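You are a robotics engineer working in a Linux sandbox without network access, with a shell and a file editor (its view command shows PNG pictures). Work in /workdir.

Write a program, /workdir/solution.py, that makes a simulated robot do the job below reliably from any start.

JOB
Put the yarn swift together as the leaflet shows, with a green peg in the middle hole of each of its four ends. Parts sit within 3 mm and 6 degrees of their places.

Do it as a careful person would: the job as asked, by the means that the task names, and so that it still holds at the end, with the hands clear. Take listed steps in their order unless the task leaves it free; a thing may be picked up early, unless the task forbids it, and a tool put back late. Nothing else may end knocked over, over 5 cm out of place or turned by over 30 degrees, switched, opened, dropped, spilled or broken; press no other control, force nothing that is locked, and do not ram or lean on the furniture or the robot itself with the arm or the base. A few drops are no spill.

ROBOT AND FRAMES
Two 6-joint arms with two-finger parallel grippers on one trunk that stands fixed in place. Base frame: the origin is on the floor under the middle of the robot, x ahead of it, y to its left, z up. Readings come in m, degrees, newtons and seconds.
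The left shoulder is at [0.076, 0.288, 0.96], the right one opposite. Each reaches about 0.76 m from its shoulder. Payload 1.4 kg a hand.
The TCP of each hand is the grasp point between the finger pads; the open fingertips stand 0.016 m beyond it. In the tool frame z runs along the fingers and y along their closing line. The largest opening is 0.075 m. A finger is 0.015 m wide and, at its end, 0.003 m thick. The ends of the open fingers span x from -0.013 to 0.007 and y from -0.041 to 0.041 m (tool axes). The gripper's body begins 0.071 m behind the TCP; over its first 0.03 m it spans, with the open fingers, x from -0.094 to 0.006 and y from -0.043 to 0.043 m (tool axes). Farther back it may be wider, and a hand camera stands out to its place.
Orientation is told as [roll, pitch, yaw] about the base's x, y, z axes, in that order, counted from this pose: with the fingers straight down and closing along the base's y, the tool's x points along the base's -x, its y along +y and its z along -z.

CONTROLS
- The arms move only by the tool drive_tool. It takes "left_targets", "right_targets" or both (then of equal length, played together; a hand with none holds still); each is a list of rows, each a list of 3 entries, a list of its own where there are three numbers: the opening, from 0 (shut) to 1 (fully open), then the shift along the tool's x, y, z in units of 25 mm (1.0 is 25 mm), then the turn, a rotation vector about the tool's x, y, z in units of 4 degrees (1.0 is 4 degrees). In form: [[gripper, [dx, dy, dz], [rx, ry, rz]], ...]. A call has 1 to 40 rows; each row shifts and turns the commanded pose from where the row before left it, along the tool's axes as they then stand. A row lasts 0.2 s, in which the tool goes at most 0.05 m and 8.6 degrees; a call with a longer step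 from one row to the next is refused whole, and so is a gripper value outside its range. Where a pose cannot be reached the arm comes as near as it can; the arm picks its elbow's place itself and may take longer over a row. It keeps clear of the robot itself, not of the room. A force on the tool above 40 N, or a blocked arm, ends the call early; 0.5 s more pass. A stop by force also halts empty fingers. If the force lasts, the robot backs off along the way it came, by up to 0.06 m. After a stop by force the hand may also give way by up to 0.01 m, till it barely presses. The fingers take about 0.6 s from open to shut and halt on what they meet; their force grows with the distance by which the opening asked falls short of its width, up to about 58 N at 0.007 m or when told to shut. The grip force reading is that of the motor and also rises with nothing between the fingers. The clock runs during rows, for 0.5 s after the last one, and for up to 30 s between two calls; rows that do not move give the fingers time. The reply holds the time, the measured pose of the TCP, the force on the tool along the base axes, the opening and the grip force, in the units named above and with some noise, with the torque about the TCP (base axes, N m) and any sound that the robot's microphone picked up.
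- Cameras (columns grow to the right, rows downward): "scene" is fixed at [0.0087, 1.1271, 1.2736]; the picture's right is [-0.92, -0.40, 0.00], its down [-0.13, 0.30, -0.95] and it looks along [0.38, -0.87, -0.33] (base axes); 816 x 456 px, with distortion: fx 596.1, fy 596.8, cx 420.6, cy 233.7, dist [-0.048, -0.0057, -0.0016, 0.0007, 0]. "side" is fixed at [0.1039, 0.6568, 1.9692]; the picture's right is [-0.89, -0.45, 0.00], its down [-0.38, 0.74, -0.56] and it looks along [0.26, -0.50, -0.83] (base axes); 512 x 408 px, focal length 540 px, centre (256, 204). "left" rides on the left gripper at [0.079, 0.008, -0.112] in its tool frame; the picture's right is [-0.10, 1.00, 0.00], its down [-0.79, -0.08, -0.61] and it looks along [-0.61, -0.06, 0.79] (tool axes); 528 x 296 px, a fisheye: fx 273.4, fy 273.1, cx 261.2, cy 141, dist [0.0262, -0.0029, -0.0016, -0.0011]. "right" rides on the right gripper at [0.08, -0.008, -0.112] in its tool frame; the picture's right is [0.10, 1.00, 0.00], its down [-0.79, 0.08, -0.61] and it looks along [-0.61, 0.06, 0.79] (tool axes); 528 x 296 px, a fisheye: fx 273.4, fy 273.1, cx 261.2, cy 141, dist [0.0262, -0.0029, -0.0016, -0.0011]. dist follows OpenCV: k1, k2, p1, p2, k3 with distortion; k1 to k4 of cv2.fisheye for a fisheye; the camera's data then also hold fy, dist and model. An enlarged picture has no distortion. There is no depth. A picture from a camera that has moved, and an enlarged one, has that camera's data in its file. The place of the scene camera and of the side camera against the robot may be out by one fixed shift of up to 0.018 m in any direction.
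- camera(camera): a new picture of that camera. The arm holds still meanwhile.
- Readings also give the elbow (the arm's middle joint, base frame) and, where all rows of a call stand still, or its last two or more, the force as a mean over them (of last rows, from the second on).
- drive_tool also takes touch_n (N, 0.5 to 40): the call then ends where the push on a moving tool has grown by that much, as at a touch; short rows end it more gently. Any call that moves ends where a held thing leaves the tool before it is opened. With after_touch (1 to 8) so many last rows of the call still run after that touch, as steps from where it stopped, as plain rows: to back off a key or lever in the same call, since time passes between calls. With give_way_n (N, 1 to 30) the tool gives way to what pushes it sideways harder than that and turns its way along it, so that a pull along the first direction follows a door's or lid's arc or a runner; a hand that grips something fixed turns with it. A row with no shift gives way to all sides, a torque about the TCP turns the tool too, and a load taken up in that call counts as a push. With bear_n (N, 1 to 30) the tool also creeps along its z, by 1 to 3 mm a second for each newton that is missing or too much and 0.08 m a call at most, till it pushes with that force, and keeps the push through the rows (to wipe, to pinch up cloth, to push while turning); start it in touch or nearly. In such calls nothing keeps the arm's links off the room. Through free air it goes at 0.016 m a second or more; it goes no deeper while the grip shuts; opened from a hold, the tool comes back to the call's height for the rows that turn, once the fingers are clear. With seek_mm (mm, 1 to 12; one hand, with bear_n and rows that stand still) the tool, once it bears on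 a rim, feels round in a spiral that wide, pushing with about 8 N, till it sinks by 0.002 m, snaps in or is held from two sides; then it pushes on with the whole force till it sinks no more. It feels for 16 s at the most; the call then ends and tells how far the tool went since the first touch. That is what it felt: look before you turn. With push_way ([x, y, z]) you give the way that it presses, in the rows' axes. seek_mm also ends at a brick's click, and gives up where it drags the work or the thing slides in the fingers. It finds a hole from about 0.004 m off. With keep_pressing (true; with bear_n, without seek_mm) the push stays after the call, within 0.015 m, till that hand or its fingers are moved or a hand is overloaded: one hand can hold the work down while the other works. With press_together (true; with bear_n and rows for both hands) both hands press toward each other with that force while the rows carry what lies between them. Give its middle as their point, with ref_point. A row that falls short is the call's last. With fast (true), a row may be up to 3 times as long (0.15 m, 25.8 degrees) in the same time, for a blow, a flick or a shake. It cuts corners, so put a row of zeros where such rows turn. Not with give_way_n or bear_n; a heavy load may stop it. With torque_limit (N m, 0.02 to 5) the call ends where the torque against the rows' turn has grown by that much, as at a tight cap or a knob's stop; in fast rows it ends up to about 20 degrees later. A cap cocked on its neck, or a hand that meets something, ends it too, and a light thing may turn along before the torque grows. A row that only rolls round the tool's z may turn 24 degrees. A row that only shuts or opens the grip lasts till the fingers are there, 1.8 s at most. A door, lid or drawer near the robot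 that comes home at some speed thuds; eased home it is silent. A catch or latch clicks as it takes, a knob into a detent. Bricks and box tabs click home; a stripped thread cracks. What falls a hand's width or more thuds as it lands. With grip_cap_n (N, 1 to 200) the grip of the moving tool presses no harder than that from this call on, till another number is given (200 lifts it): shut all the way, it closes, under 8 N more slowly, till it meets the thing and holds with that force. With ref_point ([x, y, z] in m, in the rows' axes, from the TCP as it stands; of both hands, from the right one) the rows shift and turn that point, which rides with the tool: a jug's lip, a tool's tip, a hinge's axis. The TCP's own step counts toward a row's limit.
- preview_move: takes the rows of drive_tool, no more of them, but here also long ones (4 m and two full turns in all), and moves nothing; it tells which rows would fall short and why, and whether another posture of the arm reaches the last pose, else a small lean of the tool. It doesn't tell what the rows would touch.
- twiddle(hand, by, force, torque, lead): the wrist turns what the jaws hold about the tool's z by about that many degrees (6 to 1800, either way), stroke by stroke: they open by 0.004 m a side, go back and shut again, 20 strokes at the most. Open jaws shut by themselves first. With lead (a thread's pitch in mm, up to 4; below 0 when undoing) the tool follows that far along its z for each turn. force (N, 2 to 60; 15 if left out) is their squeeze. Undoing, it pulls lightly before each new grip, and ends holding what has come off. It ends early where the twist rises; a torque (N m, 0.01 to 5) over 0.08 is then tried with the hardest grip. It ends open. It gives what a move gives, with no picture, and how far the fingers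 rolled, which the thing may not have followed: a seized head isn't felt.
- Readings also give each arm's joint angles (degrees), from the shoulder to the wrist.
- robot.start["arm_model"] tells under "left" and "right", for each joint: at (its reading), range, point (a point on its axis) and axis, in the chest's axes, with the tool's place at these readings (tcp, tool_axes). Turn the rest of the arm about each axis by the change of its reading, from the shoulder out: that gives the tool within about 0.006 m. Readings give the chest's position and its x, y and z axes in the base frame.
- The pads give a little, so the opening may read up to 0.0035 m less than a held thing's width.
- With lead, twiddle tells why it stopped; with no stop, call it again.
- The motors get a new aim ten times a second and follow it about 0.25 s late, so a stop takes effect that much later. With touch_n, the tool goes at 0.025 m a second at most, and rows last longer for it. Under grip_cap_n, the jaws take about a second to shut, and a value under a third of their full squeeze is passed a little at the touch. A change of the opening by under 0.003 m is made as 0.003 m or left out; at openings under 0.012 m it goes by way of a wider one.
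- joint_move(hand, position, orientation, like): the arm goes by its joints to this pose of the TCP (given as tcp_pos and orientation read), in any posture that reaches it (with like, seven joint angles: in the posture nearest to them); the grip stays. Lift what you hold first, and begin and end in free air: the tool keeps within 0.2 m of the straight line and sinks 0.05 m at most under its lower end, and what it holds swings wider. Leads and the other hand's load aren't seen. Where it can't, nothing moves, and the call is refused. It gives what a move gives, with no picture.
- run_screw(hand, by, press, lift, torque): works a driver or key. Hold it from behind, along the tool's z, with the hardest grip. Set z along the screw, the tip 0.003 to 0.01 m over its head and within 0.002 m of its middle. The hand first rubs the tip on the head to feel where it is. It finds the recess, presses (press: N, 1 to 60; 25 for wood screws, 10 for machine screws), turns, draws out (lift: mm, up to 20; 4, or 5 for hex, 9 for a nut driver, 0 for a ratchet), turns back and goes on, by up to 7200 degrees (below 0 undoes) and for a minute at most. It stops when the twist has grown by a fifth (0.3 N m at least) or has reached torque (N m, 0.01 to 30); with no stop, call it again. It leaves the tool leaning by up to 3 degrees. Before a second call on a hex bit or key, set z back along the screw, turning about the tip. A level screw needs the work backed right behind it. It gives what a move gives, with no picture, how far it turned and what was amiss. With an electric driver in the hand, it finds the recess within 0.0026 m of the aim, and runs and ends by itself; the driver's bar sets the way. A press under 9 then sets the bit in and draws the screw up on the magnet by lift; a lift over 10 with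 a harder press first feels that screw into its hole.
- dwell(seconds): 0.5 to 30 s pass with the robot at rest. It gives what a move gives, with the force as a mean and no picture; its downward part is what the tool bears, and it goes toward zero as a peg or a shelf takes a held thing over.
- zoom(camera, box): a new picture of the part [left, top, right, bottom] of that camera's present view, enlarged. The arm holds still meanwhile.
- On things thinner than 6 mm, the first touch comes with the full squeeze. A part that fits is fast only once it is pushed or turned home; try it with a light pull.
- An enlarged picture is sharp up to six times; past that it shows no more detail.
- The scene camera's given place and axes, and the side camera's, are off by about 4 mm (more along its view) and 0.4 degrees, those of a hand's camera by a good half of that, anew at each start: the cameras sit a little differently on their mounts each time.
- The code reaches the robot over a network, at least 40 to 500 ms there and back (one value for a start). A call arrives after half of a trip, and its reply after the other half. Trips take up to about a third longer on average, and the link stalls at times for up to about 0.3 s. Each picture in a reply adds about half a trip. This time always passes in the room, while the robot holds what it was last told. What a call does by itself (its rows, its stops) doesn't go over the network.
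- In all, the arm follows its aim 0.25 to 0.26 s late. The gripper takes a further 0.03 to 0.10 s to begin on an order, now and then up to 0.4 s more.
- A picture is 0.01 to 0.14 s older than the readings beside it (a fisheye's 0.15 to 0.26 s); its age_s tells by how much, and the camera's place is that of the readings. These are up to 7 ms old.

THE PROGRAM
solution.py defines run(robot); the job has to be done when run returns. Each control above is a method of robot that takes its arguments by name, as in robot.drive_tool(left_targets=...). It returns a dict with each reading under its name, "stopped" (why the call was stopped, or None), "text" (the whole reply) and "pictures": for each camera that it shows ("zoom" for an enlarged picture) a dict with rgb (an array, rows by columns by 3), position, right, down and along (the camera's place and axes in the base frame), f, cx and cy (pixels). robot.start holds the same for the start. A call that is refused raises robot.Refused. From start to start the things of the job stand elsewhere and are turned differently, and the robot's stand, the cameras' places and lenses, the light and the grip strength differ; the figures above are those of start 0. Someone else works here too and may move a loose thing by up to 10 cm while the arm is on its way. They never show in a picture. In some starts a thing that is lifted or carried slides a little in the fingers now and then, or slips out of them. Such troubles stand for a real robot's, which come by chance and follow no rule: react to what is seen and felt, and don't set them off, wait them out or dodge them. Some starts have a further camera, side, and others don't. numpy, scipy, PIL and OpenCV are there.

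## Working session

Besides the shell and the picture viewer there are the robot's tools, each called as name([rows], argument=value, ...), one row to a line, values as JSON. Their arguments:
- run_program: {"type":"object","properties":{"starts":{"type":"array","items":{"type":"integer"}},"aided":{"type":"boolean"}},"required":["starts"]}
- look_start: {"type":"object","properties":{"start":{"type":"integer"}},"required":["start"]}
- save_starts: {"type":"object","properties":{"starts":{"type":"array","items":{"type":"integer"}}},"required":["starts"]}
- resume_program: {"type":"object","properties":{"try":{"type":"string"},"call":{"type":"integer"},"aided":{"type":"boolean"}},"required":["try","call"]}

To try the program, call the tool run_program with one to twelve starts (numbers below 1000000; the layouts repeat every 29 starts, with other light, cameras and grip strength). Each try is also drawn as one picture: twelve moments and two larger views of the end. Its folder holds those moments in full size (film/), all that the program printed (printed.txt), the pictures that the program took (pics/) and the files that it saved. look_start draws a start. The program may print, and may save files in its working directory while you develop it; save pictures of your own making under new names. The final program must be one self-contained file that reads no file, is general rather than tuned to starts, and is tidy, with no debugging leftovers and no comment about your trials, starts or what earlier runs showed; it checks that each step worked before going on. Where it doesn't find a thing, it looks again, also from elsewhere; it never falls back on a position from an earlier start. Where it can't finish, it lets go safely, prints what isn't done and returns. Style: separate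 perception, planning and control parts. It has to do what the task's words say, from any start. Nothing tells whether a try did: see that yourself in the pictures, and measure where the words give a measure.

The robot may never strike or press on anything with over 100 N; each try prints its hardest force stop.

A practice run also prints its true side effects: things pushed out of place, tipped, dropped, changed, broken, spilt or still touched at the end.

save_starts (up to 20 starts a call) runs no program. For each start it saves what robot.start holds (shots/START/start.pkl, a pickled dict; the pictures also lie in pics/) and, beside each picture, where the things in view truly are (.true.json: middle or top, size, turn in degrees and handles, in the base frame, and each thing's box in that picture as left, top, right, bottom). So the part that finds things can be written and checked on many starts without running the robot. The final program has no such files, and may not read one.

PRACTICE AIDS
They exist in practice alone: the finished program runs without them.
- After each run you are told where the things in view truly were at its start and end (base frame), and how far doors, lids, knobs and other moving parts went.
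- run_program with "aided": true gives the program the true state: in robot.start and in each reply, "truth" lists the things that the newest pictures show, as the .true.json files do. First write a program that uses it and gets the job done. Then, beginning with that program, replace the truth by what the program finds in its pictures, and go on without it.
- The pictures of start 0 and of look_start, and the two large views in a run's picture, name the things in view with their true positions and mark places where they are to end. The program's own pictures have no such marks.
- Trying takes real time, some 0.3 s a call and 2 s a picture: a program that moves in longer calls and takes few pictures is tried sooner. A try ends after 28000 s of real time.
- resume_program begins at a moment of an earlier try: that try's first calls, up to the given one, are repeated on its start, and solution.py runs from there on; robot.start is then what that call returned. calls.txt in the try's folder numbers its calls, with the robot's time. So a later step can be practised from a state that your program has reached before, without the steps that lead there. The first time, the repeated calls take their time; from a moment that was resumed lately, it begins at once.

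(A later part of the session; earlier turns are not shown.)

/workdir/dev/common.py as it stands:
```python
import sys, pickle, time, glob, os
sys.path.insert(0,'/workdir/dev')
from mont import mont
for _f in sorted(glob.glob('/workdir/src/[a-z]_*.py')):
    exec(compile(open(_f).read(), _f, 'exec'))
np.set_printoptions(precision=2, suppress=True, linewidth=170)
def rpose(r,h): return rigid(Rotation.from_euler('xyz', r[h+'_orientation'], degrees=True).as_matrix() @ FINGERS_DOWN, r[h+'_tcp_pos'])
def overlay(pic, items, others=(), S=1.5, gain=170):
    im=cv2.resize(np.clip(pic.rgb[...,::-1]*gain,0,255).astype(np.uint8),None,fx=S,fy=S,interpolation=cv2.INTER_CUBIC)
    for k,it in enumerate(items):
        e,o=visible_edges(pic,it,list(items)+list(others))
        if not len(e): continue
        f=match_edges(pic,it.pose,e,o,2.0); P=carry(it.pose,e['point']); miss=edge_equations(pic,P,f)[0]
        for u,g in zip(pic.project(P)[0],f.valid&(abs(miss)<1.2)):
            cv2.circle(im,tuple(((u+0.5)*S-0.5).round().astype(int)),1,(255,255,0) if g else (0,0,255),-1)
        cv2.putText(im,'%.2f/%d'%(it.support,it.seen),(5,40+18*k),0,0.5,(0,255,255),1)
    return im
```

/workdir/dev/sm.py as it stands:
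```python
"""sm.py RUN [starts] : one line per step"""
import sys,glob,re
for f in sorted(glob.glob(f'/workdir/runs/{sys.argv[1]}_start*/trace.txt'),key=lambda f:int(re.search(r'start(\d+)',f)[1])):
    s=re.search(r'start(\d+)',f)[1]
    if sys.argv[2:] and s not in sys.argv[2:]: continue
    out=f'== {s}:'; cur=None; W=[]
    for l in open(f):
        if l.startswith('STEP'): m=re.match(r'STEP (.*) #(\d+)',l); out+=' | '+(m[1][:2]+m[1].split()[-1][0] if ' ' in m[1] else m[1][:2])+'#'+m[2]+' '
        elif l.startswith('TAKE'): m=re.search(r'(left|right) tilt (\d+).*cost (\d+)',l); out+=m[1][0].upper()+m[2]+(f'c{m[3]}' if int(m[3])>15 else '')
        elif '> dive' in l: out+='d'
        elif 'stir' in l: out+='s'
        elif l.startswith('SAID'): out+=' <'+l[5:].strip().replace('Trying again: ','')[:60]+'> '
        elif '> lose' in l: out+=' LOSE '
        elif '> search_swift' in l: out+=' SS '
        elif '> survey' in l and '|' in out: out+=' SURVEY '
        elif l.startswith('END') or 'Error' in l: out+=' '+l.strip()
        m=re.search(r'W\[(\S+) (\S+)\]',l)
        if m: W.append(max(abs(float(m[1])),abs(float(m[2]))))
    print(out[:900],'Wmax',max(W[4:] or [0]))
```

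run_program(starts=[35,32,58,59,60,61,62,63,64,65,66,67], aided=true)

```text
start 35: the program ran to its end; ended at 1233 s after 527 calls; force stops 0; side effects: none; picture: runs/045_start35/film.png
truly, at the start (base frame, m): swift base middle [0.49, 0.051, 0.77], turned -37.0 degrees; dark cross foot middle [0.444, 0.331, 0.763], turned -11.0 degrees; bearing disc middle [0.582, -0.154, 0.752], turned -4.0 degrees; swift arm middle [0.458, 0.409, 0.763], turned -11.0 degrees; swift arm middle [0.473, 0.488, 0.763], turned -11.0 degrees; green yarn peg middle [0.344, -0.16, 0.798], turned -90.0 degrees; green yarn peg middle [0.345, -0.26, 0.798], turned -90.0 degrees; green yarn peg middle [0.444, -0.159, 0.798], turned -90.0 degrees; green yarn peg middle [0.445, -0.259, 0.798], turned -90.0 degrees; closet door middle [0.327, -0.616, 1.056], slid to 0.88 (shut 0.0, open 0.88); swift bar board middle [0.458, 0.409, 0.747], turned -101.0 degrees; swift peg board middle [0.445, -0.219, 0.752], turned -90.0 degrees
truly, at the end (base frame, m): swift base middle [0.399, 0.043, 0.77], turned -59.0 degrees; dark cross foot middle [0.399, 0.043, 0.749], turned 31.0 degrees; bearing disc middle [0.399, 0.044, 0.764], turned 41.0 degrees; swift arm middle [0.399, 0.044, 0.779], turned -59.0 degrees; swift arm middle [0.399, 0.044, 0.779], turned 32.0 degrees; green yarn peg middle [0.31, -0.012, 0.822], turned -59.0 degrees; green yarn peg middle [0.345, -0.27, 0.798], turned -54.0 degrees; green yarn peg middle [0.345, 0.134, 0.822], turned -42.0 degrees; green yarn peg middle [0.454, -0.046, 0.822], turned -73.0 degrees; closet door middle [0.327, -0.616, 1.056], slid to 0.88 (shut 0.0, open 0.88); swift peg board middle [0.443, -0.227, 0.752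], turned -88.0 degrees; swift bar board middle [0.458, 0.409, 0.747], turned -101.0 degrees
truly, parts that move: closet door slides from 0 (shut) to 880 (open) mm: 880 at the start, 880 to 880 on the way, 880 at the end
Trying again: the swift is not where it was.
Trying again: the first peg cannot be made out between the fingers.
Trying again: the first peg cannot be made out between the fingers.
Trying again: the first peg cannot be made out between the fingers.
Trying again: the first peg cannot be made out between the fingers.
Trying again: the first peg cannot be made out between the fingers.
Trying again: the first peg cannot be made out between the fingers.
Trying again: the first peg cannot be made out between the fingers.
Trying again: the first peg cannot be made out between the fingers.
Trying again: the first peg cannot be made out between the fingers.
Trying again: the first peg cannot be made out between the fingers.
Trying again: the first peg cannot be made out between the fingers.
Not finished: the first peg does not sit in its place.

start 32: the program ran to its end; ended at 592 s after 401 calls; force stops 0; side effects: none; picture: runs/045_start32/film.png
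truly, at the start (base frame, m): swift base middle [0.546, 0.168, 0.77], turned 5.0 degrees; dark cross foot middle [0.529, 0.28, 0.763], turned 5.0 degrees; bearing disc middle [0.647, -0.143, 0.752], turned -78.0 degrees; swift arm middle [0.522, 0.36, 0.763], turned 5.0 degrees; swift arm middle [0.514, 0.44, 0.763], turned 5.0 degrees; green yarn peg middle [0.406, -0.197, 0.798], turned -80.0 degrees; green yarn peg middle [0.423, -0.295, 0.798], turned -80.0 degrees; green yarn peg middle [0.505, -0.18, 0.798], turned -80.0 degrees; green yarn peg middle [0.522, -0.278, 0.798], turned -80.0 degrees; swift peg board middle [0.515, -0.239, 0.752], turned -80.0 degrees; swift bar board middle [0.522, 0.36, 0.747], turned -85.0 degrees
truly, at the end (base frame, m): swift base middle [0.465, 0.034, 0.77], turned 0.0 degrees; dark cross foot middle [0.465, 0.034, 0.749], turned -90.0 degrees; bearing disc middle [0.465, 0.035, 0.764], turned -33.0 degrees; swift arm middle [0.465, 0.034, 0.779], turned 2.0 degrees; swift arm middle [0.465, 0.034, 0.779], turned -87.0 degrees; green yarn peg middle [0.461, 0.139, 0.822], turned -109.0 degrees; green yarn peg middle [0.47, -0.07, 0.822], turned -50.0 degrees; green yarn peg middle [0.36, 0.03, 0.822], turned -51.0 degrees; green yarn peg middle [0.57, 0.039, 0.822], turned -4.0 degrees; closet door middle [0.377, -0.666, 1.056], slid to 0.88 (shut 0.0, open 0.88); swift bar board middle [0.522, 0.36, 0.747], turned -85.0 degrees; swift peg board middle [0.514, -0.238, 0.752], turned -80.0 degrees
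truly, parts that move: closet door slides from 0 (shut) to 880 (open) mm: 880 at the start, 880 to 880 on the way, 880 at the end
Trying again: the swift is not where it was.
The yarn swift is together.

start 58: the program ran to its end; ended at 704 s after 369 calls; force stops 0; side effects: none; picture: runs/045_start58/film.png
truly, at the start (base frame, m): swift base middle [0.494, -0.008, 0.77], turned -12.0 degrees; dark cross foot middle [0.486, 0.196, 0.763], turned -14.0 degrees; bearing disc middle [0.653, -0.287, 0.752], turned -36.0 degrees; swift arm middle [0.505, 0.273, 0.763], turned -14.0 degrees; swift arm middle [0.524, 0.351, 0.763], turned -14.0 degrees; green yarn peg middle [0.411, -0.324, 0.798], turned -84.0 degrees; green yarn peg middle [0.421, -0.423, 0.798], turned -84.0 degrees; green yarn peg middle [0.51, -0.313, 0.798], turned -84.0 degrees; green yarn peg middle [0.521, -0.412, 0.798], turned -84.0 degrees; closet door middle [0.377, -0.766, 1.056], slid to 0.88 (shut 0.0, open 0.88); swift bar board middle [0.505, 0.273, 0.747], turned -104.0 degrees; swift peg board middle [0.516, -0.373, 0.752], turned -84.0 degrees
truly, at the end (base frame, m): swift base middle [0.449, -0.087, 0.77], turned 0.0 degrees; dark cross foot middle [0.449, -0.087, 0.749], turned -90.0 degrees; bearing disc middle [0.45, -0.087, 0.764], turned 24.0 degrees; swift arm middle [0.45, -0.086, 0.779], turned 1.0 degrees; swift arm middle [0.45, -0.086, 0.779], turned -89.0 degrees; green yarn peg middle [0.345, -0.089, 0.822], turned -41.0 degrees; green yarn peg middle [0.451, -0.191, 0.822], turned -57.0 degrees; green yarn peg middle [0.449, 0.019, 0.822], turned -36.0 degrees; green yarn peg middle [0.555, -0.084, 0.822], turned 9.0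 degrees; swift bar board middle [0.505, 0.273, 0.747], turned -104.0 degrees; swift peg board middle [0.514, -0.372, 0.752], turned -84.0 degrees
truly, parts that move: closet door slides from 0 (shut) to 880 (open) mm: 880 at the start, 880 to 880 on the way, 880 at the end
Trying again: the left hand was stopped (stopped in row 6 (left hand): the held thing left the tool; the commanded pose is now the measured one).
The yarn swift is together.

start 59: the program ran to its end; ended at 501 s after 318 calls; force stops 0; side effects: none; picture: runs/045_start59/film.png
truly, at the start (base frame, m): swift base middle [0.441, -0.059, 0.77], turned 149.0 degrees; dark cross foot middle [0.459, 0.229, 0.763], turned 2.0 degrees; bearing disc middle [0.55, -0.354, 0.752], turned -74.0 degrees; swift arm middle [0.538, 0.32, 0.763], turned 6.0 degrees; swift arm middle [0.452, 0.389, 0.763], turned 2.0 degrees; green yarn peg middle [0.354, -0.231, 0.798], turned -98.0 degrees; green yarn peg middle [0.34, -0.33, 0.798], turned -98.0 degrees; green yarn peg middle [0.453, -0.245, 0.798], turned -98.0 degrees; green yarn peg middle [0.439, -0.344, 0.798], turned -98.0 degrees; swift peg board middle [0.444, -0.305, 0.752], turned -98.0 degrees; swift bar board middle [0.456, 0.309, 0.747], turned -88.0 degrees
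truly, at the end (base frame, m): swift base middle [0.408, -0.014, 0.77], turned 104.0 degrees; dark cross foot middle [0.408, -0.014, 0.749], turned 14.0 degrees; bearing disc middle [0.408, -0.014, 0.764], turned -45.0 degrees; swift arm middle [0.408, -0.014, 0.779], turned -77.0 degrees; swift arm middle [0.408, -0.014, 0.779], turned 13.0 degrees; green yarn peg middle [0.384, 0.088, 0.822], turned -63.0 degrees; green yarn peg middle [0.306, -0.037, 0.822], turned -35.0 degrees; green yarn peg middle [0.511, 0.009, 0.822], turned -73.0 degrees; green yarn peg middle [0.432, -0.116, 0.822], turned -53.0 degrees; swift peg board middle [0.443, -0.305, 0.752], turned -98.0 degrees; swift bar board middle [0.456, 0.309, 0.747], turned -88.0 degrees; closet door middle [0.327, -0.716, 1.056], slid to 0.88 (shut 0.0, open 0.88)
truly, parts that move: closet door slides from 0 (shut) to 880 (open) mm: 880 at the start, 880 to 880 on the way, 880 at the end
The yarn swift is together.

start 60: the program ran to its end; ended at 657 s after 464 calls; force stops 0; side effects: none; picture: runs/045_start60/film.png
truly, at the start (base frame, m): swift base middle [0.541, 0.052, 0.77], turned 13.0 degrees; dark cross foot middle [0.491, 0.337, 0.763], turned 1.0 degrees; bearing disc middle [0.57, -0.18, 0.752], turned 65.0 degrees; swift arm middle [0.49, 0.417, 0.763], turned 1.0 degrees; swift arm middle [0.488, 0.497, 0.763], turned 1.0 degrees; green yarn peg middle [0.402, -0.13, 0.798], turned -91.0 degrees; green yarn peg middle [0.4, -0.23, 0.798], turned -91.0 degrees; green yarn peg middle [0.502, -0.132, 0.798], turned -91.0 degrees; green yarn peg middle [0.5, -0.232, 0.798], turned -91.0 degrees; closet door middle [0.377, -0.616, 1.056], slid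 to 0.88 (shut 0.0, open 0.88); swift bar board middle [0.49, 0.417, 0.747], turned -89.0 degrees; swift peg board middle [0.501, -0.192, 0.752], turned -91.0 degrees
truly, at the end (base frame, m): swift base middle [0.537, 0.053, 0.77], turned 13.0 degrees; dark cross foot middle [0.537, 0.053, 0.749], turned -77.0 degrees; bearing disc middle [0.538, 0.053, 0.764], turned 108.0 degrees; swift arm middle [0.538, 0.053, 0.779], turned 15.0 degrees; swift arm middle [0.538, 0.053, 0.779], turned -75.0 degrees; green yarn peg middle [0.51, 0.154, 0.822], turned -45.0 degrees; green yarn peg middle [0.369, -0.223, 0.798], turned -98.0 degrees; green yarn peg middle [0.436, 0.026, 0.822], turned -61.0 degrees; green yarn peg middle [0.468, -0.23, 0.798], turned -148.0 degrees; closet door middle [0.377, -0.616, 1.056], slid to 0.88 (shut 0.0, open 0.88); swift bar board middle [0.49, 0.417, 0.747], turned -89.0 degrees; swift peg board middle [0.471, -0.19, 0.752], turned -94.0 degrees
truly, parts that move: closet door slides from 0 (shut) to 880 (open) mm: 880 at the start, 880 to 880 on the way, 880 at the end
Trying again: the swift is not where it was.
Not finished: the fourth peg would not go in.

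start 61: the program ran to its end; ended at 673 s after 402 calls; force stops 0; side effects: none; picture: runs/045_start61/film.png
truly, at the start (base frame, m): swift base middle [0.546, 0.168, 0.77], turned 5.0 degrees; dark cross foot middle [0.529, 0.28, 0.763], turned 5.0 degrees; bearing disc middle [0.647, -0.143, 0.752], turned -78.0 degrees; swift arm middle [0.522, 0.36, 0.763], turned 5.0 degrees; swift arm middle [0.514, 0.44, 0.763], turned 5.0 degrees; green yarn peg middle [0.406, -0.197, 0.798], turned -80.0 degrees; green yarn peg middle [0.423, -0.295, 0.798], turned -80.0 degrees; green yarn peg middle [0.505, -0.18, 0.798], turned -80.0 degrees; green yarn peg middle [0.522, -0.278, 0.798], turned -80.0 degrees; closet door middle [0.377, -0.666, 1.056], slid to 0.88 (shut 0.0, open 0.88); swift bar board middle [0.522, 0.36, 0.747], turned -85.0 degrees; swift peg board middle [0.515, -0.239, 0.752], turned -80.0 degrees
truly, at the end (base frame, m): swift base middle [0.465, 0.048, 0.77], turned 0.0 degrees; dark cross foot middle [0.465, 0.048, 0.749], turned -90.0 degrees; bearing disc middle [0.465, 0.049, 0.764], turned -19.0 degrees; swift arm middle [0.465, 0.048, 0.779], turned 0.0 degrees; swift arm middle [0.465, 0.048, 0.779], turned -90.0 degrees; green yarn peg middle [0.465, 0.153, 0.822], turned -112.0 degrees; green yarn peg middle [0.465, -0.057, 0.822], turned -52.0 degrees; green yarn peg middle [0.36, 0.048, 0.822], turned -52.0 degrees; green yarn peg middle [0.57, 0.048, 0.822], turned -7.0 degrees; closet door middle [0.377, -0.666, 1.056], slid to 0.88 (shut 0.0, open 0.88); swift bar board middle [0.522, 0.36, 0.747], turned -85.0 degrees; swift peg board middle [0.513, -0.238, 0.752], turned -80.0 degrees
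truly, parts that move: closet door slides from 0 (shut) to 880 (open) mm: 880 at the start, 880 to 880 on the way, 880 at the end
Trying again: the swift is not where it was.
Trying again: the fourth peg is not where it was.
The yarn swift is together.

start 62: the program ran to its end; ended at 741 s after 455 calls; force stops 0; side effects: none; picture: runs/045_start62/film.png
truly, at the start (base frame, m): swift base middle [0.535, 0.044, 0.77], turned 62.0 degrees; dark cross foot middle [0.581, 0.25, 0.763], turned 6.0 degrees; bearing disc middle [0.692, -0.359, 0.752], turned -99.0 degrees; swift arm middle [0.572, 0.329, 0.763], turned 6.0 degrees; swift arm middle [0.563, 0.409, 0.763], turned 6.0 degrees; green yarn peg middle [0.448, -0.261, 0.798], turned -89.0 degrees; green yarn peg middle [0.45, -0.361, 0.798], turned -89.0 degrees; green yarn peg middle [0.548, -0.26, 0.798], turned -89.0 degrees; green yarn peg middle [0.55, -0.36, 0.798], turned -89.0 degrees; closet door middle [0.427, -0.716, 1.056], slid to 0.88 (shut 0.0, open 0.88); swift bar board middle [0.572, 0.329, 0.747], turned -84.0 degrees; swift peg board middle [0.549, -0.32, 0.752], turned -89.0 degrees
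truly, at the end (base frame, m): swift base middle [0.511, -0.046, 0.77], turned 0.0 degrees; dark cross foot middle [0.511, -0.046, 0.749], turned -90.0 degrees; bearing disc middle [0.511, -0.046, 0.764], turned -106.0 degrees; swift arm middle [0.511, -0.046, 0.779], turned 1.0 degrees; swift arm middle [0.511, -0.046, 0.779], turned -90.0 degrees; green yarn peg middle [0.407, -0.048, 0.822], turned -46.0 degrees; green yarn peg middle [0.512, -0.151, 0.822], turned -73.0 degrees; green yarn peg middle [0.511, 0.059, 0.822], turned -15.0 degrees; green yarn peg middle [0.616, -0.045, 0.822], turned -13.0 degrees; swift peg board middle [0.547, -0.32, 0.752], turned -89.0 degrees; closet door middle [0.427, -0.716, 1.056], slid to 0.88 (shut 0.0, open 0.88); swift bar board middle [0.572, 0.329, 0.747], turned -84.0 degrees
truly, parts that move: closet door slides from 0 (shut) to 880 (open) mm: 880 at the start, 880 to 880 on the way, 880 at the end
The yarn swift is together.

start 63: the program ran to its end; ended at 856 s after 461 calls; force stops 0; side effects: none; picture: runs/045_start63/film.png
truly, at the start (base frame, m): swift base middle [0.483, -0.217, 0.77], turned -175.0 degrees; dark cross foot middle [0.481, 0.141, 0.763], turned -7.0 degrees; bearing disc middle [0.76, -0.444, 0.746], turned 76.0 degrees; swift arm middle [0.491, 0.221, 0.763], turned -7.0 degrees; swift arm middle [0.5, 0.3, 0.763], turned -7.0 degrees; green yarn peg middle [0.396, -0.332, 0.798], turned -93.0 degrees; green yarn peg middle [0.39, -0.432, 0.798], turned -93.0 degrees; green yarn peg middle [0.496, -0.338, 0.798], turned -93.0 degrees; green yarn peg middle [0.49, -0.437, 0.798], turned -93.0 degrees; closet door middle [0.377, -0.816, 1.056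], slid to 0.88 (shut 0.0, open 0.88); swift bar board middle [0.491, 0.221, 0.747], turned -97.0 degrees; swift peg board middle [0.492, -0.398, 0.752], turned -93.0 degrees
truly, at the end (base frame, m): swift base middle [0.436, -0.061, 0.77], turned -165.0 degrees; dark cross foot middle [0.436, -0.061, 0.749], turned -75.0 degrees; bearing disc middle [0.437, -0.06, 0.764], turned 134.0 degrees; swift arm middle [0.437, -0.061, 0.779], turned 14.0 degrees; swift arm middle [0.437, -0.061, 0.779], turned -76.0 degrees; green yarn peg middle [0.411, 0.041, 0.822], turned -52.0 degrees; green yarn peg middle [0.335, -0.086, 0.822], turned -37.0 degrees; green yarn peg middle [0.538, -0.035, 0.822], turned -67.0 degrees; green yarn peg middle [0.462, -0.163, 0.822], turned -47.0 degrees; swift peg board middle [0.491, -0.398, 0.752], turned -93.0 degrees; swift bar board middle [0.491, 0.221, 0.747], turned -97.0 degrees
truly, parts that move: closet door slides from 0 (shut) to 880 (open) mm: 880 at the start, 880 to 880 on the way, 880 at the end
The yarn swift is together.

start 64: the program ran to its end; ended at 707 s after 412 calls; force stops 0; side effects: none; picture: runs/045_start64/film.png
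truly, at the start (base frame, m): swift base middle [0.49, 0.051, 0.77], turned -37.0 degrees; dark cross foot middle [0.444, 0.331, 0.763], turned -11.0 degrees; bearing disc middle [0.582, -0.154, 0.752], turned -4.0 degrees; swift arm middle [0.458, 0.409, 0.763], turned -11.0 degrees; swift arm middle [0.473, 0.488, 0.763], turned -11.0 degrees; green yarn peg middle [0.344, -0.16, 0.798], turned -90.0 degrees; green yarn peg middle [0.345, -0.26, 0.798], turned -90.0 degrees; green yarn peg middle [0.444, -0.159, 0.798], turned -90.0 degrees; green yarn peg middle [0.445, -0.259, 0.798], turned -90.0 degrees; swift peg board middle [0.445, -0.219, 0.752], turned -90.0 degrees; swift bar board middle [0.458, 0.409, 0.747], turned -101.0 degrees
truly, at the end (base frame, m): swift base middle [0.392, 0.062, 0.77], turned 1.0 degrees; dark cross foot middle [0.392, 0.062, 0.749], turned -89.0 degrees; bearing disc middle [0.393, 0.062, 0.764], turned 59.0 degrees; swift arm middle [0.393, 0.062, 0.779], turned 3.0 degrees; swift arm middle [0.393, 0.062, 0.779], turned -88.0 degrees; green yarn peg middle [0.388, 0.167, 0.822], turned -45.0 degrees; green yarn peg middle [0.347, -0.259, 0.798], turned -90.0 degrees; green yarn peg middle [0.288, 0.057, 0.822], turned -42.0 degrees; green yarn peg middle [0.389, -0.26, 0.754], turned -65.0 degrees; closet door middle [0.327, -0.616, 1.056], slid to 0.88 (shut 0.0, open 0.88); swift bar board middle [0.459, 0.409, 0.747], turned -101.0 degrees; swift peg board middle [0.447, -0.218, 0.752], turned -90.0 degrees
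truly, parts that move: closet door slides from 0 (shut) to 880 (open) mm: 880 at the start, 880 to 880 on the way, 880 at the end
Trying again: the swift is not where it was.
Not finished: the second peg would not go in.

start 65: the program ran to its end; ended at 711 s after 504 calls; force stops 0; side effects: none; picture: runs/045_start65/film.png
truly, at the start (base frame, m): swift base middle [0.494, 0.075, 0.77], turned 46.0 degrees; dark cross foot middle [0.4, 0.28, 0.763], turned 5.0 degrees; bearing disc middle [0.521, -0.293, 0.752], turned 179.0 degrees; swift arm middle [0.393, 0.36, 0.763], turned 5.0 degrees; swift arm middle [0.385, 0.44, 0.763], turned 5.0 degrees; green yarn peg middle [0.315, -0.208, 0.798], turned -87.0 degrees; green yarn peg middle [0.32, -0.308, 0.798], turned -87.0 degrees; green yarn peg middle [0.415, -0.203, 0.798], turned -87.0 degrees; green yarn peg middle [0.42, -0.303, 0.798], turned -87.0 degrees; swift peg board middle [0.418, -0.263, 0.752], turned -87.0 degrees; swift bar board middle [0.393, 0.36, 0.747], turned -85.0 degrees; yarn swift leaflet middle [0.723, 0.026, 0.873], turned -87.0 degrees
truly, at the end (base frame, m): swift base middle [0.355, -0.008, 0.77], turned 60.0 degrees; dark cross foot middle [0.355, -0.008, 0.749], turned -30.0 degrees; bearing disc middle [0.355, -0.007, 0.764], turned 151.0 degrees; swift arm middle [0.355, -0.008, 0.779], turned -119.0 degrees; swift arm middle [0.355, -0.008, 0.779], turned -29.0 degrees; green yarn peg middle [0.405, 0.084, 0.822], turned -60.0 degrees; green yarn peg middle [0.305, -0.101, 0.822], turned -54.0 degrees; green yarn peg middle [0.264, 0.042, 0.822], turned -35.0 degrees; green yarn peg middle [0.447, -0.059, 0.822], turned -54.0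 degrees; swift bar board middle [0.393, 0.36, 0.747], turned -85.0 degrees; closet door middle [0.277, -0.666, 1.056], slid to 0.88 (shut 0.0, open 0.88); swift peg board middle [0.416, -0.262, 0.752], turned -87.0 degrees
truly, parts that move: closet door slides from 0 (shut) to 880 (open) mm: 880 at the start, 880 to 880 on the way, 880 at the end
Trying again: the swift is not where it was.
Trying again: the hand did not get to the second peg.
Trying again: the hand did not get to the second peg.
Trying again: the hand did not get to the second peg.
The yarn swift is together.

start 66: the program ran to its end; ended at 482 s after 310 calls; force stops 0; side effects: none; picture: runs/045_start66/film.png
truly, at the start (base frame, m): swift base middle [0.379, 0.008, 0.77], turned 123.0 degrees; dark cross foot middle [0.405, 0.315, 0.763], turned -7.0 degrees; bearing disc middle [0.521, -0.159, 0.752], turned 141.0 degrees; swift arm middle [0.415, 0.395, 0.763], turned -7.0 degrees; swift arm middle [0.424, 0.474, 0.763], turned -7.0 degrees; green yarn peg middle [0.312, -0.198, 0.798], turned -95.0 degrees; green yarn peg middle [0.303, -0.297, 0.798], turned -95.0 degrees; green yarn peg middle [0.411, -0.207, 0.798], turned -95.0 degrees; green yarn peg middle [0.402, -0.306, 0.798], turned -95.0 degrees; swift peg board middle [0.406, -0.266, 0.752], turned -95.0 degrees; swift bar board middle [0.415, 0.395, 0.747], turned -97.0 degrees
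truly, at the end (base frame, m): swift base middle [0.38, 0.009, 0.77], turned 123.0 degrees; dark cross foot middle [0.38, 0.009, 0.749], turned 33.0 degrees; bearing disc middle [0.379, 0.009, 0.764], turned 173.0 degrees; swift arm middle [0.379, 0.009, 0.779], turned -57.0 degrees; swift arm middle [0.379, 0.009, 0.779], turned 32.0 degrees; green yarn peg middle [0.322, 0.096, 0.822], turned -49.0 degrees; green yarn peg middle [0.291, -0.047, 0.822], turned -124.0 degrees; green yarn peg middle [0.468, 0.065, 0.822], turned -66.0 degrees; green yarn peg middle [0.437, -0.079, 0.822], turned -63.0 degrees; swift peg board middle [0.405, -0.267, 0.752], turned -95.0 degrees; swift bar board middle [0.415, 0.395, 0.747], turned -97.0 degrees; closet door middle [0.277, -0.666, 1.056], slid to 0.88 (shut 0.0, open 0.88)
truly, parts that move: closet door slides from 0 (shut) to 880 (open) mm: 880 at the start, 880 to 880 on the way, 880 at the end
Trying again: the left hand was stopped (stopped in row 13 (left hand): the held thing left the tool; the commanded pose is now the measured one).
The yarn swift is together.

start 67: the program ran to its end; ended at 562 s after 366 calls; force stops 0; side effects: none; picture: runs/045_start67/film.png
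truly, at the start (base frame, m): swift base middle [0.408, -0.045, 0.77], turned 162.0 degrees; dark cross foot middle [0.454, 0.302, 0.763], turned 2.0 degrees; bearing disc middle [0.612, -0.124, 0.749], turned -95.0 degrees; swift arm middle [0.452, 0.382, 0.763], turned 2.0 degrees; swift arm middle [0.449, 0.462, 0.763], turned 2.0 degrees; green yarn peg middle [0.378, -0.213, 0.798], turned -88.0 degrees; green yarn peg middle [0.38, -0.313, 0.798], turned -88.0 degrees; green yarn peg middle [0.478, -0.21, 0.798], turned -88.0 degrees; green yarn peg middle [0.48, -0.31, 0.798], turned -88.0 degrees; closet door middle [0.327, -0.666, 1.056], slid to 0.88 (shut 0.0, open 0.88); swift peg board middle [0.479, -0.27, 0.752], turned -88.0 degrees; swift bar board middle [0.452, 0.382, 0.747], turned -88.0 degrees
truly, at the end (base frame, m): swift base middle [0.421, 0.02, 0.77], turned 105.0 degrees; dark cross foot middle [0.42, 0.02, 0.749], turned 15.0 degrees; bearing disc middle [0.421, 0.02, 0.764], turned -50.0 degrees; swift arm middle [0.421, 0.02, 0.779], turned -75.0 degrees; swift arm middle [0.421, 0.02, 0.779], turned 15.0 degrees; green yarn peg middle [0.393, 0.121, 0.822], turned -58.0 degrees; green yarn peg middle [0.448, -0.081, 0.822], turned -53.0 degrees; green yarn peg middle [0.522, 0.046, 0.822], turned -73.0 degrees; green yarn peg middle [0.319, -0.007, 0.822], turned -43.0 degrees; closet door middle [0.327, -0.666, 1.056], slid to 0.88 (shut 0.0, open 0.88); swift bar board middle [0.452, 0.382, 0.747], turned -88.0 degrees; swift peg board middle [0.478, -0.271, 0.752], turned -88.0 degrees
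truly, parts that move: closet door slides from 0 (shut) to 880 (open) mm: 880 at the start, 880 to 880 on the way, 880 at the end
Trying again: the base is not where it was.
The yarn swift is together.
```

```bash
cd /workdir; python3 dev/sm.py 045
```

```text
== 32: | ba#15 L15 | crf#37 L15d | di#68  LOSE R42R28c25d | loa#122 L15d | upa#150 L25d | thp#178 R20 | fip#226 L42 <the swift is not where it was.>  SS  | fop#290 R42dds | sep#359 R20d <The yarn swift is together.>  END real 1053s cpu 90s calls 401 Wmax 4.0
== 35: | ba#12 L15 | crf#38 L25d | di#69 R28c32d | loa#108 L15d | upa#140 L15d | fop#166 R28 | sep#200 R28 | thp#262 R20d | fip#300 L42 <the swift is not where it was.>  SS  <the first peg cannot be made out between the fingers.>  <the first peg cannot be made out between the fingers.>  <the first peg cannot be made out between the fingers.>  SS  <the first peg cannot be made out between the fingers.>  SS  <the first peg cannot be made out between the fingers.>  SS  <the first peg cannot be made out between the fingers.>  SS  <the first peg cannot be made out between the fingers.>  SS  <the first peg cannot be made out between the fingers.>  SS  <the first peg cannot be made out between the fingers.>  SS  <the first peg cannot be made out between the fingers.>  SS  <the first peg cannot be made out between the fingers.>  <Not finished: the first peg does not sit in its place.>  END real  Wmax 14.0
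== 58: | ba#15 R15 | crf#34 L25d | di#60 R28c58d | loa#93 L25d | upa#119 L25 <the left hand was stopped (stopped in row 6 (left hand): the>  LOSE L25dsddss | sep#187 R20 | fop#223 R35 | fip#267 R35d | thp#325 R20d <The yarn swift is together.>  END real 1185s cpu 82s calls 369 Wmax 5.0
== 59: | ba#15 L15 | crf#35 L25d | di#65 R15c21d | loa#96 L15d | upa#122 L15d | sep#148 R20 | fip#182 R28 | fop#232 R20d | thp#272 R20d <The yarn swift is together.>  END real 863s cpu 71s calls 318 Wmax 5.0
== 60: | ba#12  | crf#12 L25ds | di#51  LOSE R22L22c20d | loa#131 L25ds | upa#166 L25dss | fip#206 R28 | thp#254 L28 <the swift is not where it was.>  SS  | fop#322 R35dddddddddd <Not finished: the fourth peg would not go in.>  END real 1184s cpu 99s calls 464 Wmax 5.0
== 61: | ba#15 L15 | crf#35 L15d | di#62  LOSE R42R28c22ds | loa#128 L15d | upa#160 L25dss | thp#196 R20 | sep#234 L42 <the swift is not where it was.>  SS  | fop#310 R42 LOSE  <the fourth peg is not where it was.> R42c16d | fip#360 R20d <The yarn swift is together.>  END real 1098s cpu 97s calls 402 Wmax 4.0
== 62: | ba#18 R25 | crf#38 L35d | di#69  LOSE  SURVEY R47c24 LOSE L28c22d | loa#157 L25dsd | upa#218 L35d | fip#260 R35 | fop#300 R35 | sep#358 R42c18d | thp#401 R20d <The yarn swift is together.>  END real 1146s cpu 100s calls 455 Wmax 5.0
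== 63: | ba#21 R15 | crf#40 L15d | di#72  LOSE  SURVEY  LOSE  LOSE  LOSE R42R15c20d | loa#202 L25d | upa#228 L15ds | thp#267 R20 | fip#317 R28 | fop#367 R20d | sep#413 R20d <The yarn swift is together.>  END real 1211s cpu 93s calls 461 Wmax 7.0
== 64: | ba#12 L15 | crf#33 L15d | di#64 R28c30d | loa#101 L15d | upa#134 L15ds | fop#171 R20 | thp#211 L28 <the swift is not where it was.>  SS  | sep#268 R42dddddddddd <Not finished: the second peg would not go in.>  END real 1360s cpu 89s calls 412 Wmax 4.0
== 65: | ba#12 R25 | crf#32 L15dss | di#79 R15c21d | loa#110 L15d | upa#140 L15d | sep#168 R20 | fip#202 L35 <the swift is not where it was.>  SS  <the hand did not get to the second peg.>  <the hand did not get to the second peg.>  <the hand did not get to the second peg.>  SS  | fop#407 R20ds | thp#457 R10d <The yarn swift is together.>  END real 1177s cpu 118s calls 504 Wmax 4.0
== 66: | ba#12  | crf#12 L15 <the left hand was stopped (stopped in row 13 (left hand): th>  LOSE L15d | di#58 R15c21d | loa#91 L15d | upa#117 L15d | sep#143 R20 | thp#180 R28 | fip#226 R20d | fop#262 R20d <The yarn swift is together.>  END real 856s cpu 83s calls 310 Wmax 3.0
== 67: | ba#12 L15 LOSE  <the base is not where it was.> L15 | crf#40 L15d | di#67 R28c48d | loa#106 L15ds | upa#135 L15d | sep#165 R28 | thp#205 R42 | fip#257 R20dds | fop#306 R20d <The yarn swift is together.>  END real 991s cpu 79s calls 366 Wmax 5.0
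```

```bash
cd /workdir; awk '/STEP third peg #254/,/END/' runs/045_start60/trace.txt | grep -v -E "^ +(jaw)" | cut -c1-140 | head -150
```

```text
STEP third peg #254 seat [0.515 0.155 0.788] yaw 103 errors [-0.3 -0.1 0.4 2.0 2.6 -1.3][8 -5 -3] [0.1 0.5 0.4 -7.6 0.4 -1.3][-25 -7 8]
TAKE third peg #254 t=377.1 left tilt 28 x0 spins 300 240 cost 5 at [0.404 -0.131 0.764]
  #258 l p299 p399 p486 ft85 up99 W[3 -1] grasp[-5.4 2.5 102.9][0.5 -0.2 0.3] spin-1.0
     nudge err[0.7 -1.7 2.0] lag[1.4 -1.8 0.5] F[0 -0 1] w40.3
  #260 l p299 p399 p499 ft95 up99 W[3 -1] grasp[1.0 -0.4 62.8][-0.0 -0.2 -0.1] spin-1.2
     nudge err[0.4 0.4 -2.4] lag[1.2 -0.7 -1.3] F[1 -1 0] w40.3
  #262 l p382 up99 W[2 -0] grasp[-2.1 -0.6 -2.9][0.3 1.4 -0.0]
     nudge err[-0.4 -0.8 0.9] lag[1.7 -1.8 1.7] F[2 -2 0] w40.3
  #264 l p383 up99 W[2 -0] grasp[-1.4 -1.1 0.3][0.1 0.6 -0.1]
  #267 l p299 p386 p498 up99 W[3 -2] h9.1 m[192.3 -241.3] l1.3 t0.0 above10.7 spin-1.0
   > steady first peg right tilt 42 spin 30
   !! 269 right hand out of reach, approached as far as the arm can: row 9 (row 9: the arm would meet the other arm; short by 0.003 m and 0.
   !! 270 right hand out of reach, approached as far as the arm can: row 1 (row 1: the arm would meet the other arm; short by 0.004 m and 1.
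  #271 r p299 p492 W[2 -3] spin-1.0
SAID Trying again: the swift is not where it was.
   > recover
   > search_swift
  #278 l p199 p385 ft99 lo99 up97 ba92 W[0 2] h209.0 m[-117.7 -86.4] l3.8 t0.0 above208.8
   > steady first peg right tilt 42 spin 0
  #281 r p188 ft99 lo98 up96 ba66 W[0 1] spin-1.6
     nudge err[1.3 2.6 3.0] lag[0.0 2.1 1.7] F[-0 -0 0] w39.9
  #283 r p199 ft99 lo99 up99 W[1 0]
     nudge err[-0.9 -0.6 -0.7] lag[-1.7 -0.6 -0.6] F[-0 0 1] w39.9
  #285 r p199 W[1 2]
     nudge err[1.8 0.1 1.3] lag[4.0 -0.2 1.0] F[0 -1 1] w15.0
  #289 l p399 ft90 lo96 up99 ba86 W[0 1] h45.3 m[1.3 0.3] l1.3 t0.0 above44.7
   > plug_in
  #290 l p384 lo99 up99 ba98 W[0 1] h45.2 m[1.3 0.3] l1.0 t0.0 above45.1
     nudge err[0.8 -0.3 0.0] lag[2.7 -0.7 0.4] F[-0 0 1] w15.0
  #292 l p387 ft99 lo99 up97 ba99 W[0 1] h24.1 m[-0.3 0.3] l0.4 t0.0 above24.0
     nudge err[-0.7 -0.7 -1.2] lag[2.4 -0.7 0.8] F[0 1 -1] w15.0
  #294 l p398 ft99 lo99 up99 ba95 W[-0 -0] h17.4 m[-1.6 -0.4] l0.0 t0.0 above17.3
     nudge err[-0.2 -0.2 -0.2] lag[3.8 -0.2 2.7] F[-1 0 0] w15.0
  #296 l p398 ft99 lo99 up98 ba95 W[-0 -0] h18.4 m[-0.5 -0.6] l0.3 t0.0 above18.4
     nudge err[2.1 0.0 1.8] lag[4.5 0.0 3.3] F[0 -1 0] w15.0
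  #298 l p396 ft99 lo99 up98 ba99 W[0 1] h20.3 m[1.6 -1.2] l0.5 t0.0 above20.5
     nudge err[0.6 -0.2 1.1] lag[3.0 -0.2 1.8] F[-1 -1 0] w15.0
  #300 l p395 ft99 lo99 up99 ba98 W[0 1] h19.8 m[0.1 -0.0] l0.2 t0.0 above19.9
     nudge err[0.6 -0.4 1.8] lag[3.1 -0.4 1.1] F[0 -1 -0] w15.0
  #302 l p396 ft99 lo99 up98 ba99 W[0 1] h17.2 m[0.2 0.2] l0.3 t0.0 above17.3
     nudge err[0.8 -0.0 0.9] lag[2.8 -0.5 -0.3] F[-1 2 -0] w15.0
  #304 l p395 ft99 lo99 up99 ba98 W[-0 -0] h16.3 m[0.2 1.1] l0.3 t0.0 above16.4
     nudge err[1.7 -0.2 0.9] lag[2.5 -0.5 -0.6] F[-1 -0 0] w15.0
  #306 l p395 ft99 lo99 up96 ba99 W[-0 -0] h15.8 m[0.2 -0.1] l0.0 t0.0 above15.8
     nudge err[0.1 -0.2 -1.0] lag[1.2 -0.5 -1.1] F[0 0 -0] w15.0
  #308 l p397 ft99 lo99 up95 ba99 W[-1 -0] h13.1 m[-0.4 0.0] l0.1 t0.0 above13.1
     nudge err[-0.3 -0.5 1.1] lag[1.3 -0.7 0.1] F[-0 1 1] w15.0
  #310 l p398 ft97 lo99 up95 ba95 W[-1 -0] h10.8 m[-0.3 -0.3] l0.1 t0.0 above10.9
     nudge err[-0.7 0.3 0.2] lag[2.1 -0.3 -0.7] F[0 0 0] w15.0
  #312 l p398 ft97 lo99 up98 ba99 W[-0 -0] h7.6 m[-0.5 0.1] l0.4 t0.0 above7.8
     nudge err[0.4 -0.3 -0.2] lag[2.9 -0.9 -0.7] F[-0 0 1] w15.0
  #314 l p398 ft99 lo99 up98 ba95 W[-0 0] h4.1 m[-0.1 -0.1] l0.4 t0.0 above4.3
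     nudge err[0.3 0.6 -0.4] lag[2.9 -1.0 -0.0] F[0 -1 1] w15.0
  #316 l p399 ft91 lo99 up96 ba99 W[0 1] h0.2 m[-0.2 -0.3] l0.3 t0.0 above0.1
   > let_go
  #322 l p199 p399 ft91 lo99 up99 ba89 W[0 1] h1.5 m[-0.8 -0.1] l0.4 t0.0
STEP fourth peg #322 seat [0.562 -0.049 0.788] yaw 104 errors [-0.4 -0.1 0.4 2.0 2.6 -1.3][9 -5 -3] [0.2 0.7 0.2 -7.4 0.1 -1.5][-26 -6 9]
TAKE fourth peg #322 t=479.7 right tilt 35 x0 spins 30 285 cost 7 at [0.501 -0.235 0.764]
  #326 r p497 W[2 -3] grasp[0.9 -1.6 103.7][0.2 -0.3 -0.1]
     nudge err[-1.0 -0.7 1.6] lag[-0.2 -1.3 1.0] F[-0 -1 1] w39.9
  #328 r p299 p492 W[2 -2] grasp[-1.2 -1.7 64.2][-0.1 -0.3 -0.2]
     nudge err[0.8 -0.6 1.6] lag[0.8 -0.5 -0.6] F[0 0 1] w39.9
  #330 r p477 W[1 -2] grasp[1.4 -1.8 1.4][-0.0 0.6 -0.1]
     nudge err[-0.0 0.0 -1.1] lag[0.1 -0.0 -2.4] F[1 -0 -0] w39.9
  #332 r p299 p475 W[1 -2] grasp[-0.1 -0.2 -1.2][-0.0 0.2 0.1]
  #335 r p295 p484 W[1 -2] h12.2 m[-144.6 -132.6] l0.5 t0.0 above12.8
   > steady third peg left tilt 20 spin 240
  #338 l p199 p399 ft99 lo99 up99 ba84 W[-0 0]
     nudge err[0.3 -1.6 -1.0] lag[2.5 -1.3 -1.3] F[2 1 1] w39.9
  #340 l p199 p396 ft87 lo99 up99 ba93 W[-0 0]
     nudge err[2.4 -0.0 2.0] lag[2.5 -0.2 0.2] F[-1 -0 -0] w39.9
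  #342 l p399 ft97 lo99 up99 ba91 W[0 1]
     nudge err[-0.4 -0.7 -0.5] lag[0.4 -0.3 -1.4] F[1 -0 -0] w39.9
  #344 l p399 ft95 lo99 up99 ba91 W[0 1]
     nudge err[-2.1 0.3 3.8] lag[2.4 1.5 2.8] F[-4 -3 -1] w15.0
  #348 r p483 ft95 lo95 up92 ba93 W[3 2] h38.9 m[-11.2 1.4] l0.9 t0.0 above39.1
     nudge err[3.7 1.9 -0.2] lag[4.0 1.3 0.5] F[-6 -3 -2] w15.0
  #350 r p482 lo99 up99 ba99 W[-3 -2] h28.9 m[11.7 1.8] l1.5 t0.0 above28.2
     nudge err[1.4 -0.1 0.7] lag[0.3 -0.2 0.7] F[0 0 -1] w15.0
  #352 r p481 lo99 up99 ba95 W[-2 -2] h25.1 m[0.9 -1.3] l0.3 t0.0 above24.8
     nudge err[-1.2 0.4 0.9] lag[-1.4 0.1 0.2] F[-1 0 0] w15.0
  #354 r p482 lo99 up99 ba97 W[-2 -1] h22.6 m[-1.4 -1.1] l0.4 t0.0 above22.6
     nudge err[-0.8 -0.5 -0.3] lag[-0.3 -0.1 -0.9] F[0 1 -0] w15.0
  #356 r p484 lo99 up98 ba97 W[-2 -1] h21.1 m[-1.4 -0.1] l0.8 t0.0 above21.1
     nudge err[-0.3 -0.6 -0.8] lag[0.4 0.6 -0.7] F[-1 0 -1] w15.0
  #358 r p482 lo99 up99 ba97 W[-2 -0] h20.9 m[-1.2 -0.5] l0.3 t0.0 above20.9
     nudge err[1.2 0.5 0.8] lag[0.9 1.1 -0.1] F[1 0 -0] w15.0
  #360 r p481 lo99 up99 ba97 W[-2 -1] h22.2 m[1.3 0.7] l0.3 t0.0 above22.2
     nudge err[0.9 0.1 0.0] lag[-0.4 0.4 -0.6] F[-0 0 0] w15.0
  #362 r p481 lo99 up99 ba95 W[-1 -1] h21.5 m[0.4 0.6] l0.4 t0.0 above21.7
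   > dive [0.0 0.0]
     nudge err[0.5 0.0 3.8] lag[-1.2 0.4 -0.7] F[1 0 3] w15.0
  #364 r p481 lo99 up99 ba95 W[-1 -1] h17.2 m[-0.8 0.3] l0.2 t0.0 above17.0
     nudge err[-0.5 -0.2 4.8] lag[-1.2 0.4 -0.7] F[-7 -2 1] w15.0
  #366 r p492 lo99 up99 ba95 W[-1 -2] h17.1 m[-0.9 0.2] l0.6 t0.0 above17.0
     nudge err[-1.4 -0.1 -3.2] lag[-1.2 0.4 -0.7] F[0 0 -1] w15.0
  #368 r p481 lo99 up99 ba95 W[-0 -1] h22.2 m[-2.6 0.3] l0.9 t0.0 above22.4
     nudge err[-0.3 0.4 3.1] lag[-0.0 0.6 2.6] F[0 -0 -0] w15.0
  #370 r p480 lo99 up99 ba92 W[-0 -1] h24.5 m[0.2 -0.1] l0.4 t0.0 above24.7
     nudge err[-0.6 -0.1 -1.4] lag[0.4 0.3 -0.6] F[0 1 0] w15.0
  #372 r p478 lo99 up99 ba95 W[-1 -1] h19.7 m[0.0 0.0] l0.2 t0.0 above19.8
     nudge err[0.4 0.3 -0.2] lag[1.0 0.5 1.3] F[-2 -1 0] w15.0
  #374 r p481 lo99 up99 ba95 W[-0 -1] h21.2 m[0.3 0.0] l0.2 t0.0 above21.4
   > dive [0.9 0.2]
     nudge err[1.2 0.6 4.5] lag[0.7 0.3 1.4] F[1 0 2] w15.0
  #376 r p482 lo99 up99 ba97 W[-1 -1] h17.9 m[2.9 -1.3] l0.6 t0.0 above17.8
     nudge err[0.2 0.6 0.2] lag[0.7 0.3 1.4] F[-0 0 0] w15.0
  #378 r p482 lo99 up99 ba92 W[-0 -0] h26.4 m[2.5 -1.0] l0.3 t0.0 above26.7
     nudge err[1.1 -1.2 0.3] lag[0.5 -0.3 1.1] F[2 1 -0] w15.0
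  #380 r p480 lo99 up99 ba95 W[0 -1] h21.5 m[0.8 -0.7] l0.1 t0.0 above21.9
   > dive [0.7 0.2]
     nudge err[1.6 0.0 4.1] lag[-0.6 1.1 0.6] F[3 2 2] w15.0
  #382 r p482 lo99 up99 ba97 W[0 -1] h17.9 m[2.9 -0.9] l0.6 t0.0 above17.8
     nudge err[-0.4 2.2 0.4] lag[-0.6 1.1 0.6] F[0 1 0] w15.0
  #384 r p482 lo99 up99 ba97 W[0 -0] h26.6 m[3.7 -0.2] l0.7 t0.0 above26.9
     nudge err[-0.9 -1.4 -1.2] lag[-0.3 -0.6 0.3] F[-7 -3 -1] w15.0
  #386 r p481 lo99 up99 ba96 W[1 -2] h20.7 m[-1.6 1.6] l0.3 t0.0 above20.9
     nudge err[-0.1 0.1 -1.7] lag[1.1 0.4 1.3] F[-1 -1 0] w15.0
  #388 r p480 lo99 up99 ba95 W[1 -2] h19.5 m[-0.2 0.7] l0.3 t0.0 above19.7
     nudge err[0.2 1.1 1.1] lag[0.9 0.7 3.0] F[-1 -1 -0] w15.0
  #390 r p481 lo99 up99 ba99 W[1 -1] h22.2 m[0.5 -0.7] l0.0 t0.0 above22.5
   > dive [0.5 0.1]
     nudge err[0.6 0.9 4.6] lag[0.5 -0.1 2.0] F[5 2 1] w15.0
  #392 r p481 lo99 up99 ba95 W[1 -0] h17.9 m[1.8 -0.6] l0.5 t0.0 above17.7
     nudge err[2.1 1.0 5.3] lag[0.5 -0.1 2.0] F[2 1 0] w15.0
  #394 r p482 lo99 up99 ba95 W[1 -0] h18.0 m[2.0 0.3] l0.2 t0.0 above17.9
     nudge err[0.0 -0.7 1.7] lag[0.5 -0.1 2.0] F[-0 0 -1] w15.0
  #396 r p482 lo99 up99 ba92 W[1 -1] h28.3 m[1.2 0.3] l0.2 t0.0 above28.5
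     nudge err[-0.0 0.5 -0.2] lag[0.5 0.6 0.2] F[-1 -2 0] w15.0
  #398 r p482 lo99 up99 ba97 W[1 -1] h21.2 m[0.2 0.3] l0.3 t0.0 above21.4
   > dive [0.1 -0.1]
     nudge err[2.2 -0.1 4.9] lag[0.4 0.3 0.5] F[3 2 2] w15.0
  #400 r p482 lo99 up99 ba95 W[1 -1] h17.9 m[1.8 -0.4] l0.3 t0.0 above17.6
     nudge err[4.2 0.7 4.9] lag[0.4 0.3 0.5] F[2 -1 1] w15.0
  #402 r p482 lo99 up99 ba97 W[2 -1] h17.9 m[3.0 -0.5] l0.6 t0.0 above17.5
     nudge err[1.7 0.8 0.3] lag[0.4 0.3 0.5] F[-1 -0 -0] w14.7
  #404 r p483 lo99 up99 ba92 W[2 -1] h26.5 m[4.3 -0.8] l0.7 t0.0 above26.7
     nudge err[-0.5 0.0 0.7] lag[-1.4 -0.1 0.1] F[3 2 0] w14.7
  #406 r p482 lo99 up99 ba97 W[2 -0] h21.6 m[-0.5 -0.5] l0.4 t0.0 above21.8
   > dive [0.1 -0.1]
     nudge err[0.1 -0.3 3.8] lag[-0.7 -0.5 -0.3] F[-1 -0 3] w14.7
  #408 r p487 lo99 up99 ba95 W[1 0] h17.5 m[-0.8 -1.3] l0.4 t0.0 above17.1
     nudge err[-0.7 -1.5 4.1] lag[-0.7 -0.5 -0.3] F[0 0 2] w14.7
  #410 r p485 lo99 up99 ba95 W[1 0] h16.9 m[-1.2 -0.7] l0.6 t0.0 above16.5 spin1.3
     nudge err[-0.6 -1.6 4.8] lag[-0.7 -0.5 -0.3] F[-1 -1 1] w14.7
  #412 r p499 lo99 up99 ba95 W[1 1] h16.7 m[-1.3 -0.1] l0.6 t0.0 above16.2 spin1.6
     nudge err[1.6 0.1 0.3] lag[-0.7 -0.5 -0.3] F[-0 0 -2] w14.7
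  #414 r p480 lo99 up99 ba95 W[1 1] h25.2 m[-0.7 -0.2] l0.7 t0.0 above25.5 spin1.8
     nudge err[-1.0 -0.2 0.2] lag[-2.1 -0.3 -0.6] F[1 0 0] w14.7
  #416 r p482 lo99 up99 ba95 W[2 -0] h21.7 m[-0.8 1.8] l0.5 t0.0 above22.0 spin1.8
```

```bash
cd /workdir/dev; cat relook.py; python3 relook.py s60 362:fit 364:fit 366:fit 376:fit 410:fit 412:fit
```

```text
"""relook.py RUN call[:fit] ... : repeats these looks with the present source from the recorded state; overlays them"""
from common import *
def folder_of(a): return a if os.path.isdir(a) else sorted(glob.glob(f'/workdir/runs/*_start{a}'))[-1]
class Run:
    def __init__(s,folder):
        s.folder=folder; D=pickle.load(open(folder+'/rec.pkl','rb')); s.start,s.calls,s.looks=D['start'],D['calls'],D['looks']
        files=sorted(glob.glob(folder+'/pics/*_zoom.png'),key=lambda f:int(os.path.basename(f).split('_')[0]))
        s.files=dict(zip([n+1 for n,c in enumerate(s.calls) if c[0]=='zoom'][::-1],files[::-1]))
    def zoom(s,**k):
        r=dict(s.calls[s.n-1][2]); r['pictures']={'zoom':dict(r['pictures']['zoom'],rgb=cv2.imread(s.files[s.n])[...,::-1])}; return r
    def builder(s,n):
        import io,zlib
        s.n=n
        class U(pickle.Unpickler):
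            def persistent_load(u,k): return s if k=='robot' else globals()[k]
        b,a,k,step=U(io.BytesIO(zlib.decompress(s.looks[n]))).load()
        return b,dict(args=a,kw=k,step=step)
    def look(s,n,**over):
        """(builder, seen, fits, picture)"""
        b,L=s.builder(n); G=fit.__globals__; inner=G['fit']; fits=[]; pics=[]
        def spy(picture,items,others=()):
            r=inner(picture,items,others); fits.append((picture,items,others,r)); return r
        G['fit']=spy; take=b.hand.picture; b.hand.picture=lambda *a:(pics.append(take(*a)),pics[0])[1]
        try: seen=b.look(*L['args'],**{**L['kw'],**over})
        finally: G['fit']=inner
        return b,seen,fits,pics[0].moved(b.hand.pose@inverse(pics[0].tool))
    def truth(s,n): return s.calls[n-1][2].get('truth') or []
if __name__=='__main__':
    ims=[]; R=None
    for a in sys.argv[1:]:
        if a.startswith('s') or a.startswith('runs'): R=Run(folder_of(a[1:] if a[0]=='s' else a)); continue
        n=int(a.split(':')[0]); b,seen,fits,q=R.look(n)
        print(n,sorted(seen),len(fits),' | '.join(' '.join('%.2f/%d'%(i.support,i.seen) for i in f[3][1]) for f in fits[-6:]))
        if ':' in a:
            p,items,others,(q,res)=fits[int(a.split(':')[1])]; im=overlay(q,res,others,S=1)
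        else: im=overlay(q,[b.scene.things[k] for k in seen],[v for k,v in b.scene.things.items() if k not in seen and v.shape is not BOARD],S=1)
        cv2.putText(im,a,(5,18),0,0.6,(0,255,0),2); ims.append(im)
    mont(ims,'/workdir/dev/m1.png',min(3,len(ims)))
362 ['base', 'fourth peg', 'lower arm', 'upper arm'] 5 0.81/138 | 0.81/138 | 0.24/140 | 0.81/138 0.00/2 1.00/200 1.00/181 0.95/48 0.00/0 | 0.81/138 0.99/200 1.00/181 0.95/50Traceback (most recent call last):
  File "/workdir/dev/relook.py", line 35, in <module>
    p,items,others,(q,res)=fits[int(a.split(':')[1])]; im=overlay(q,res,others,S=1)
                                ~~~^^^^^^^^^^^^^^^^^
ValueError: invalid literal for int() with base 10: 'fit'
```

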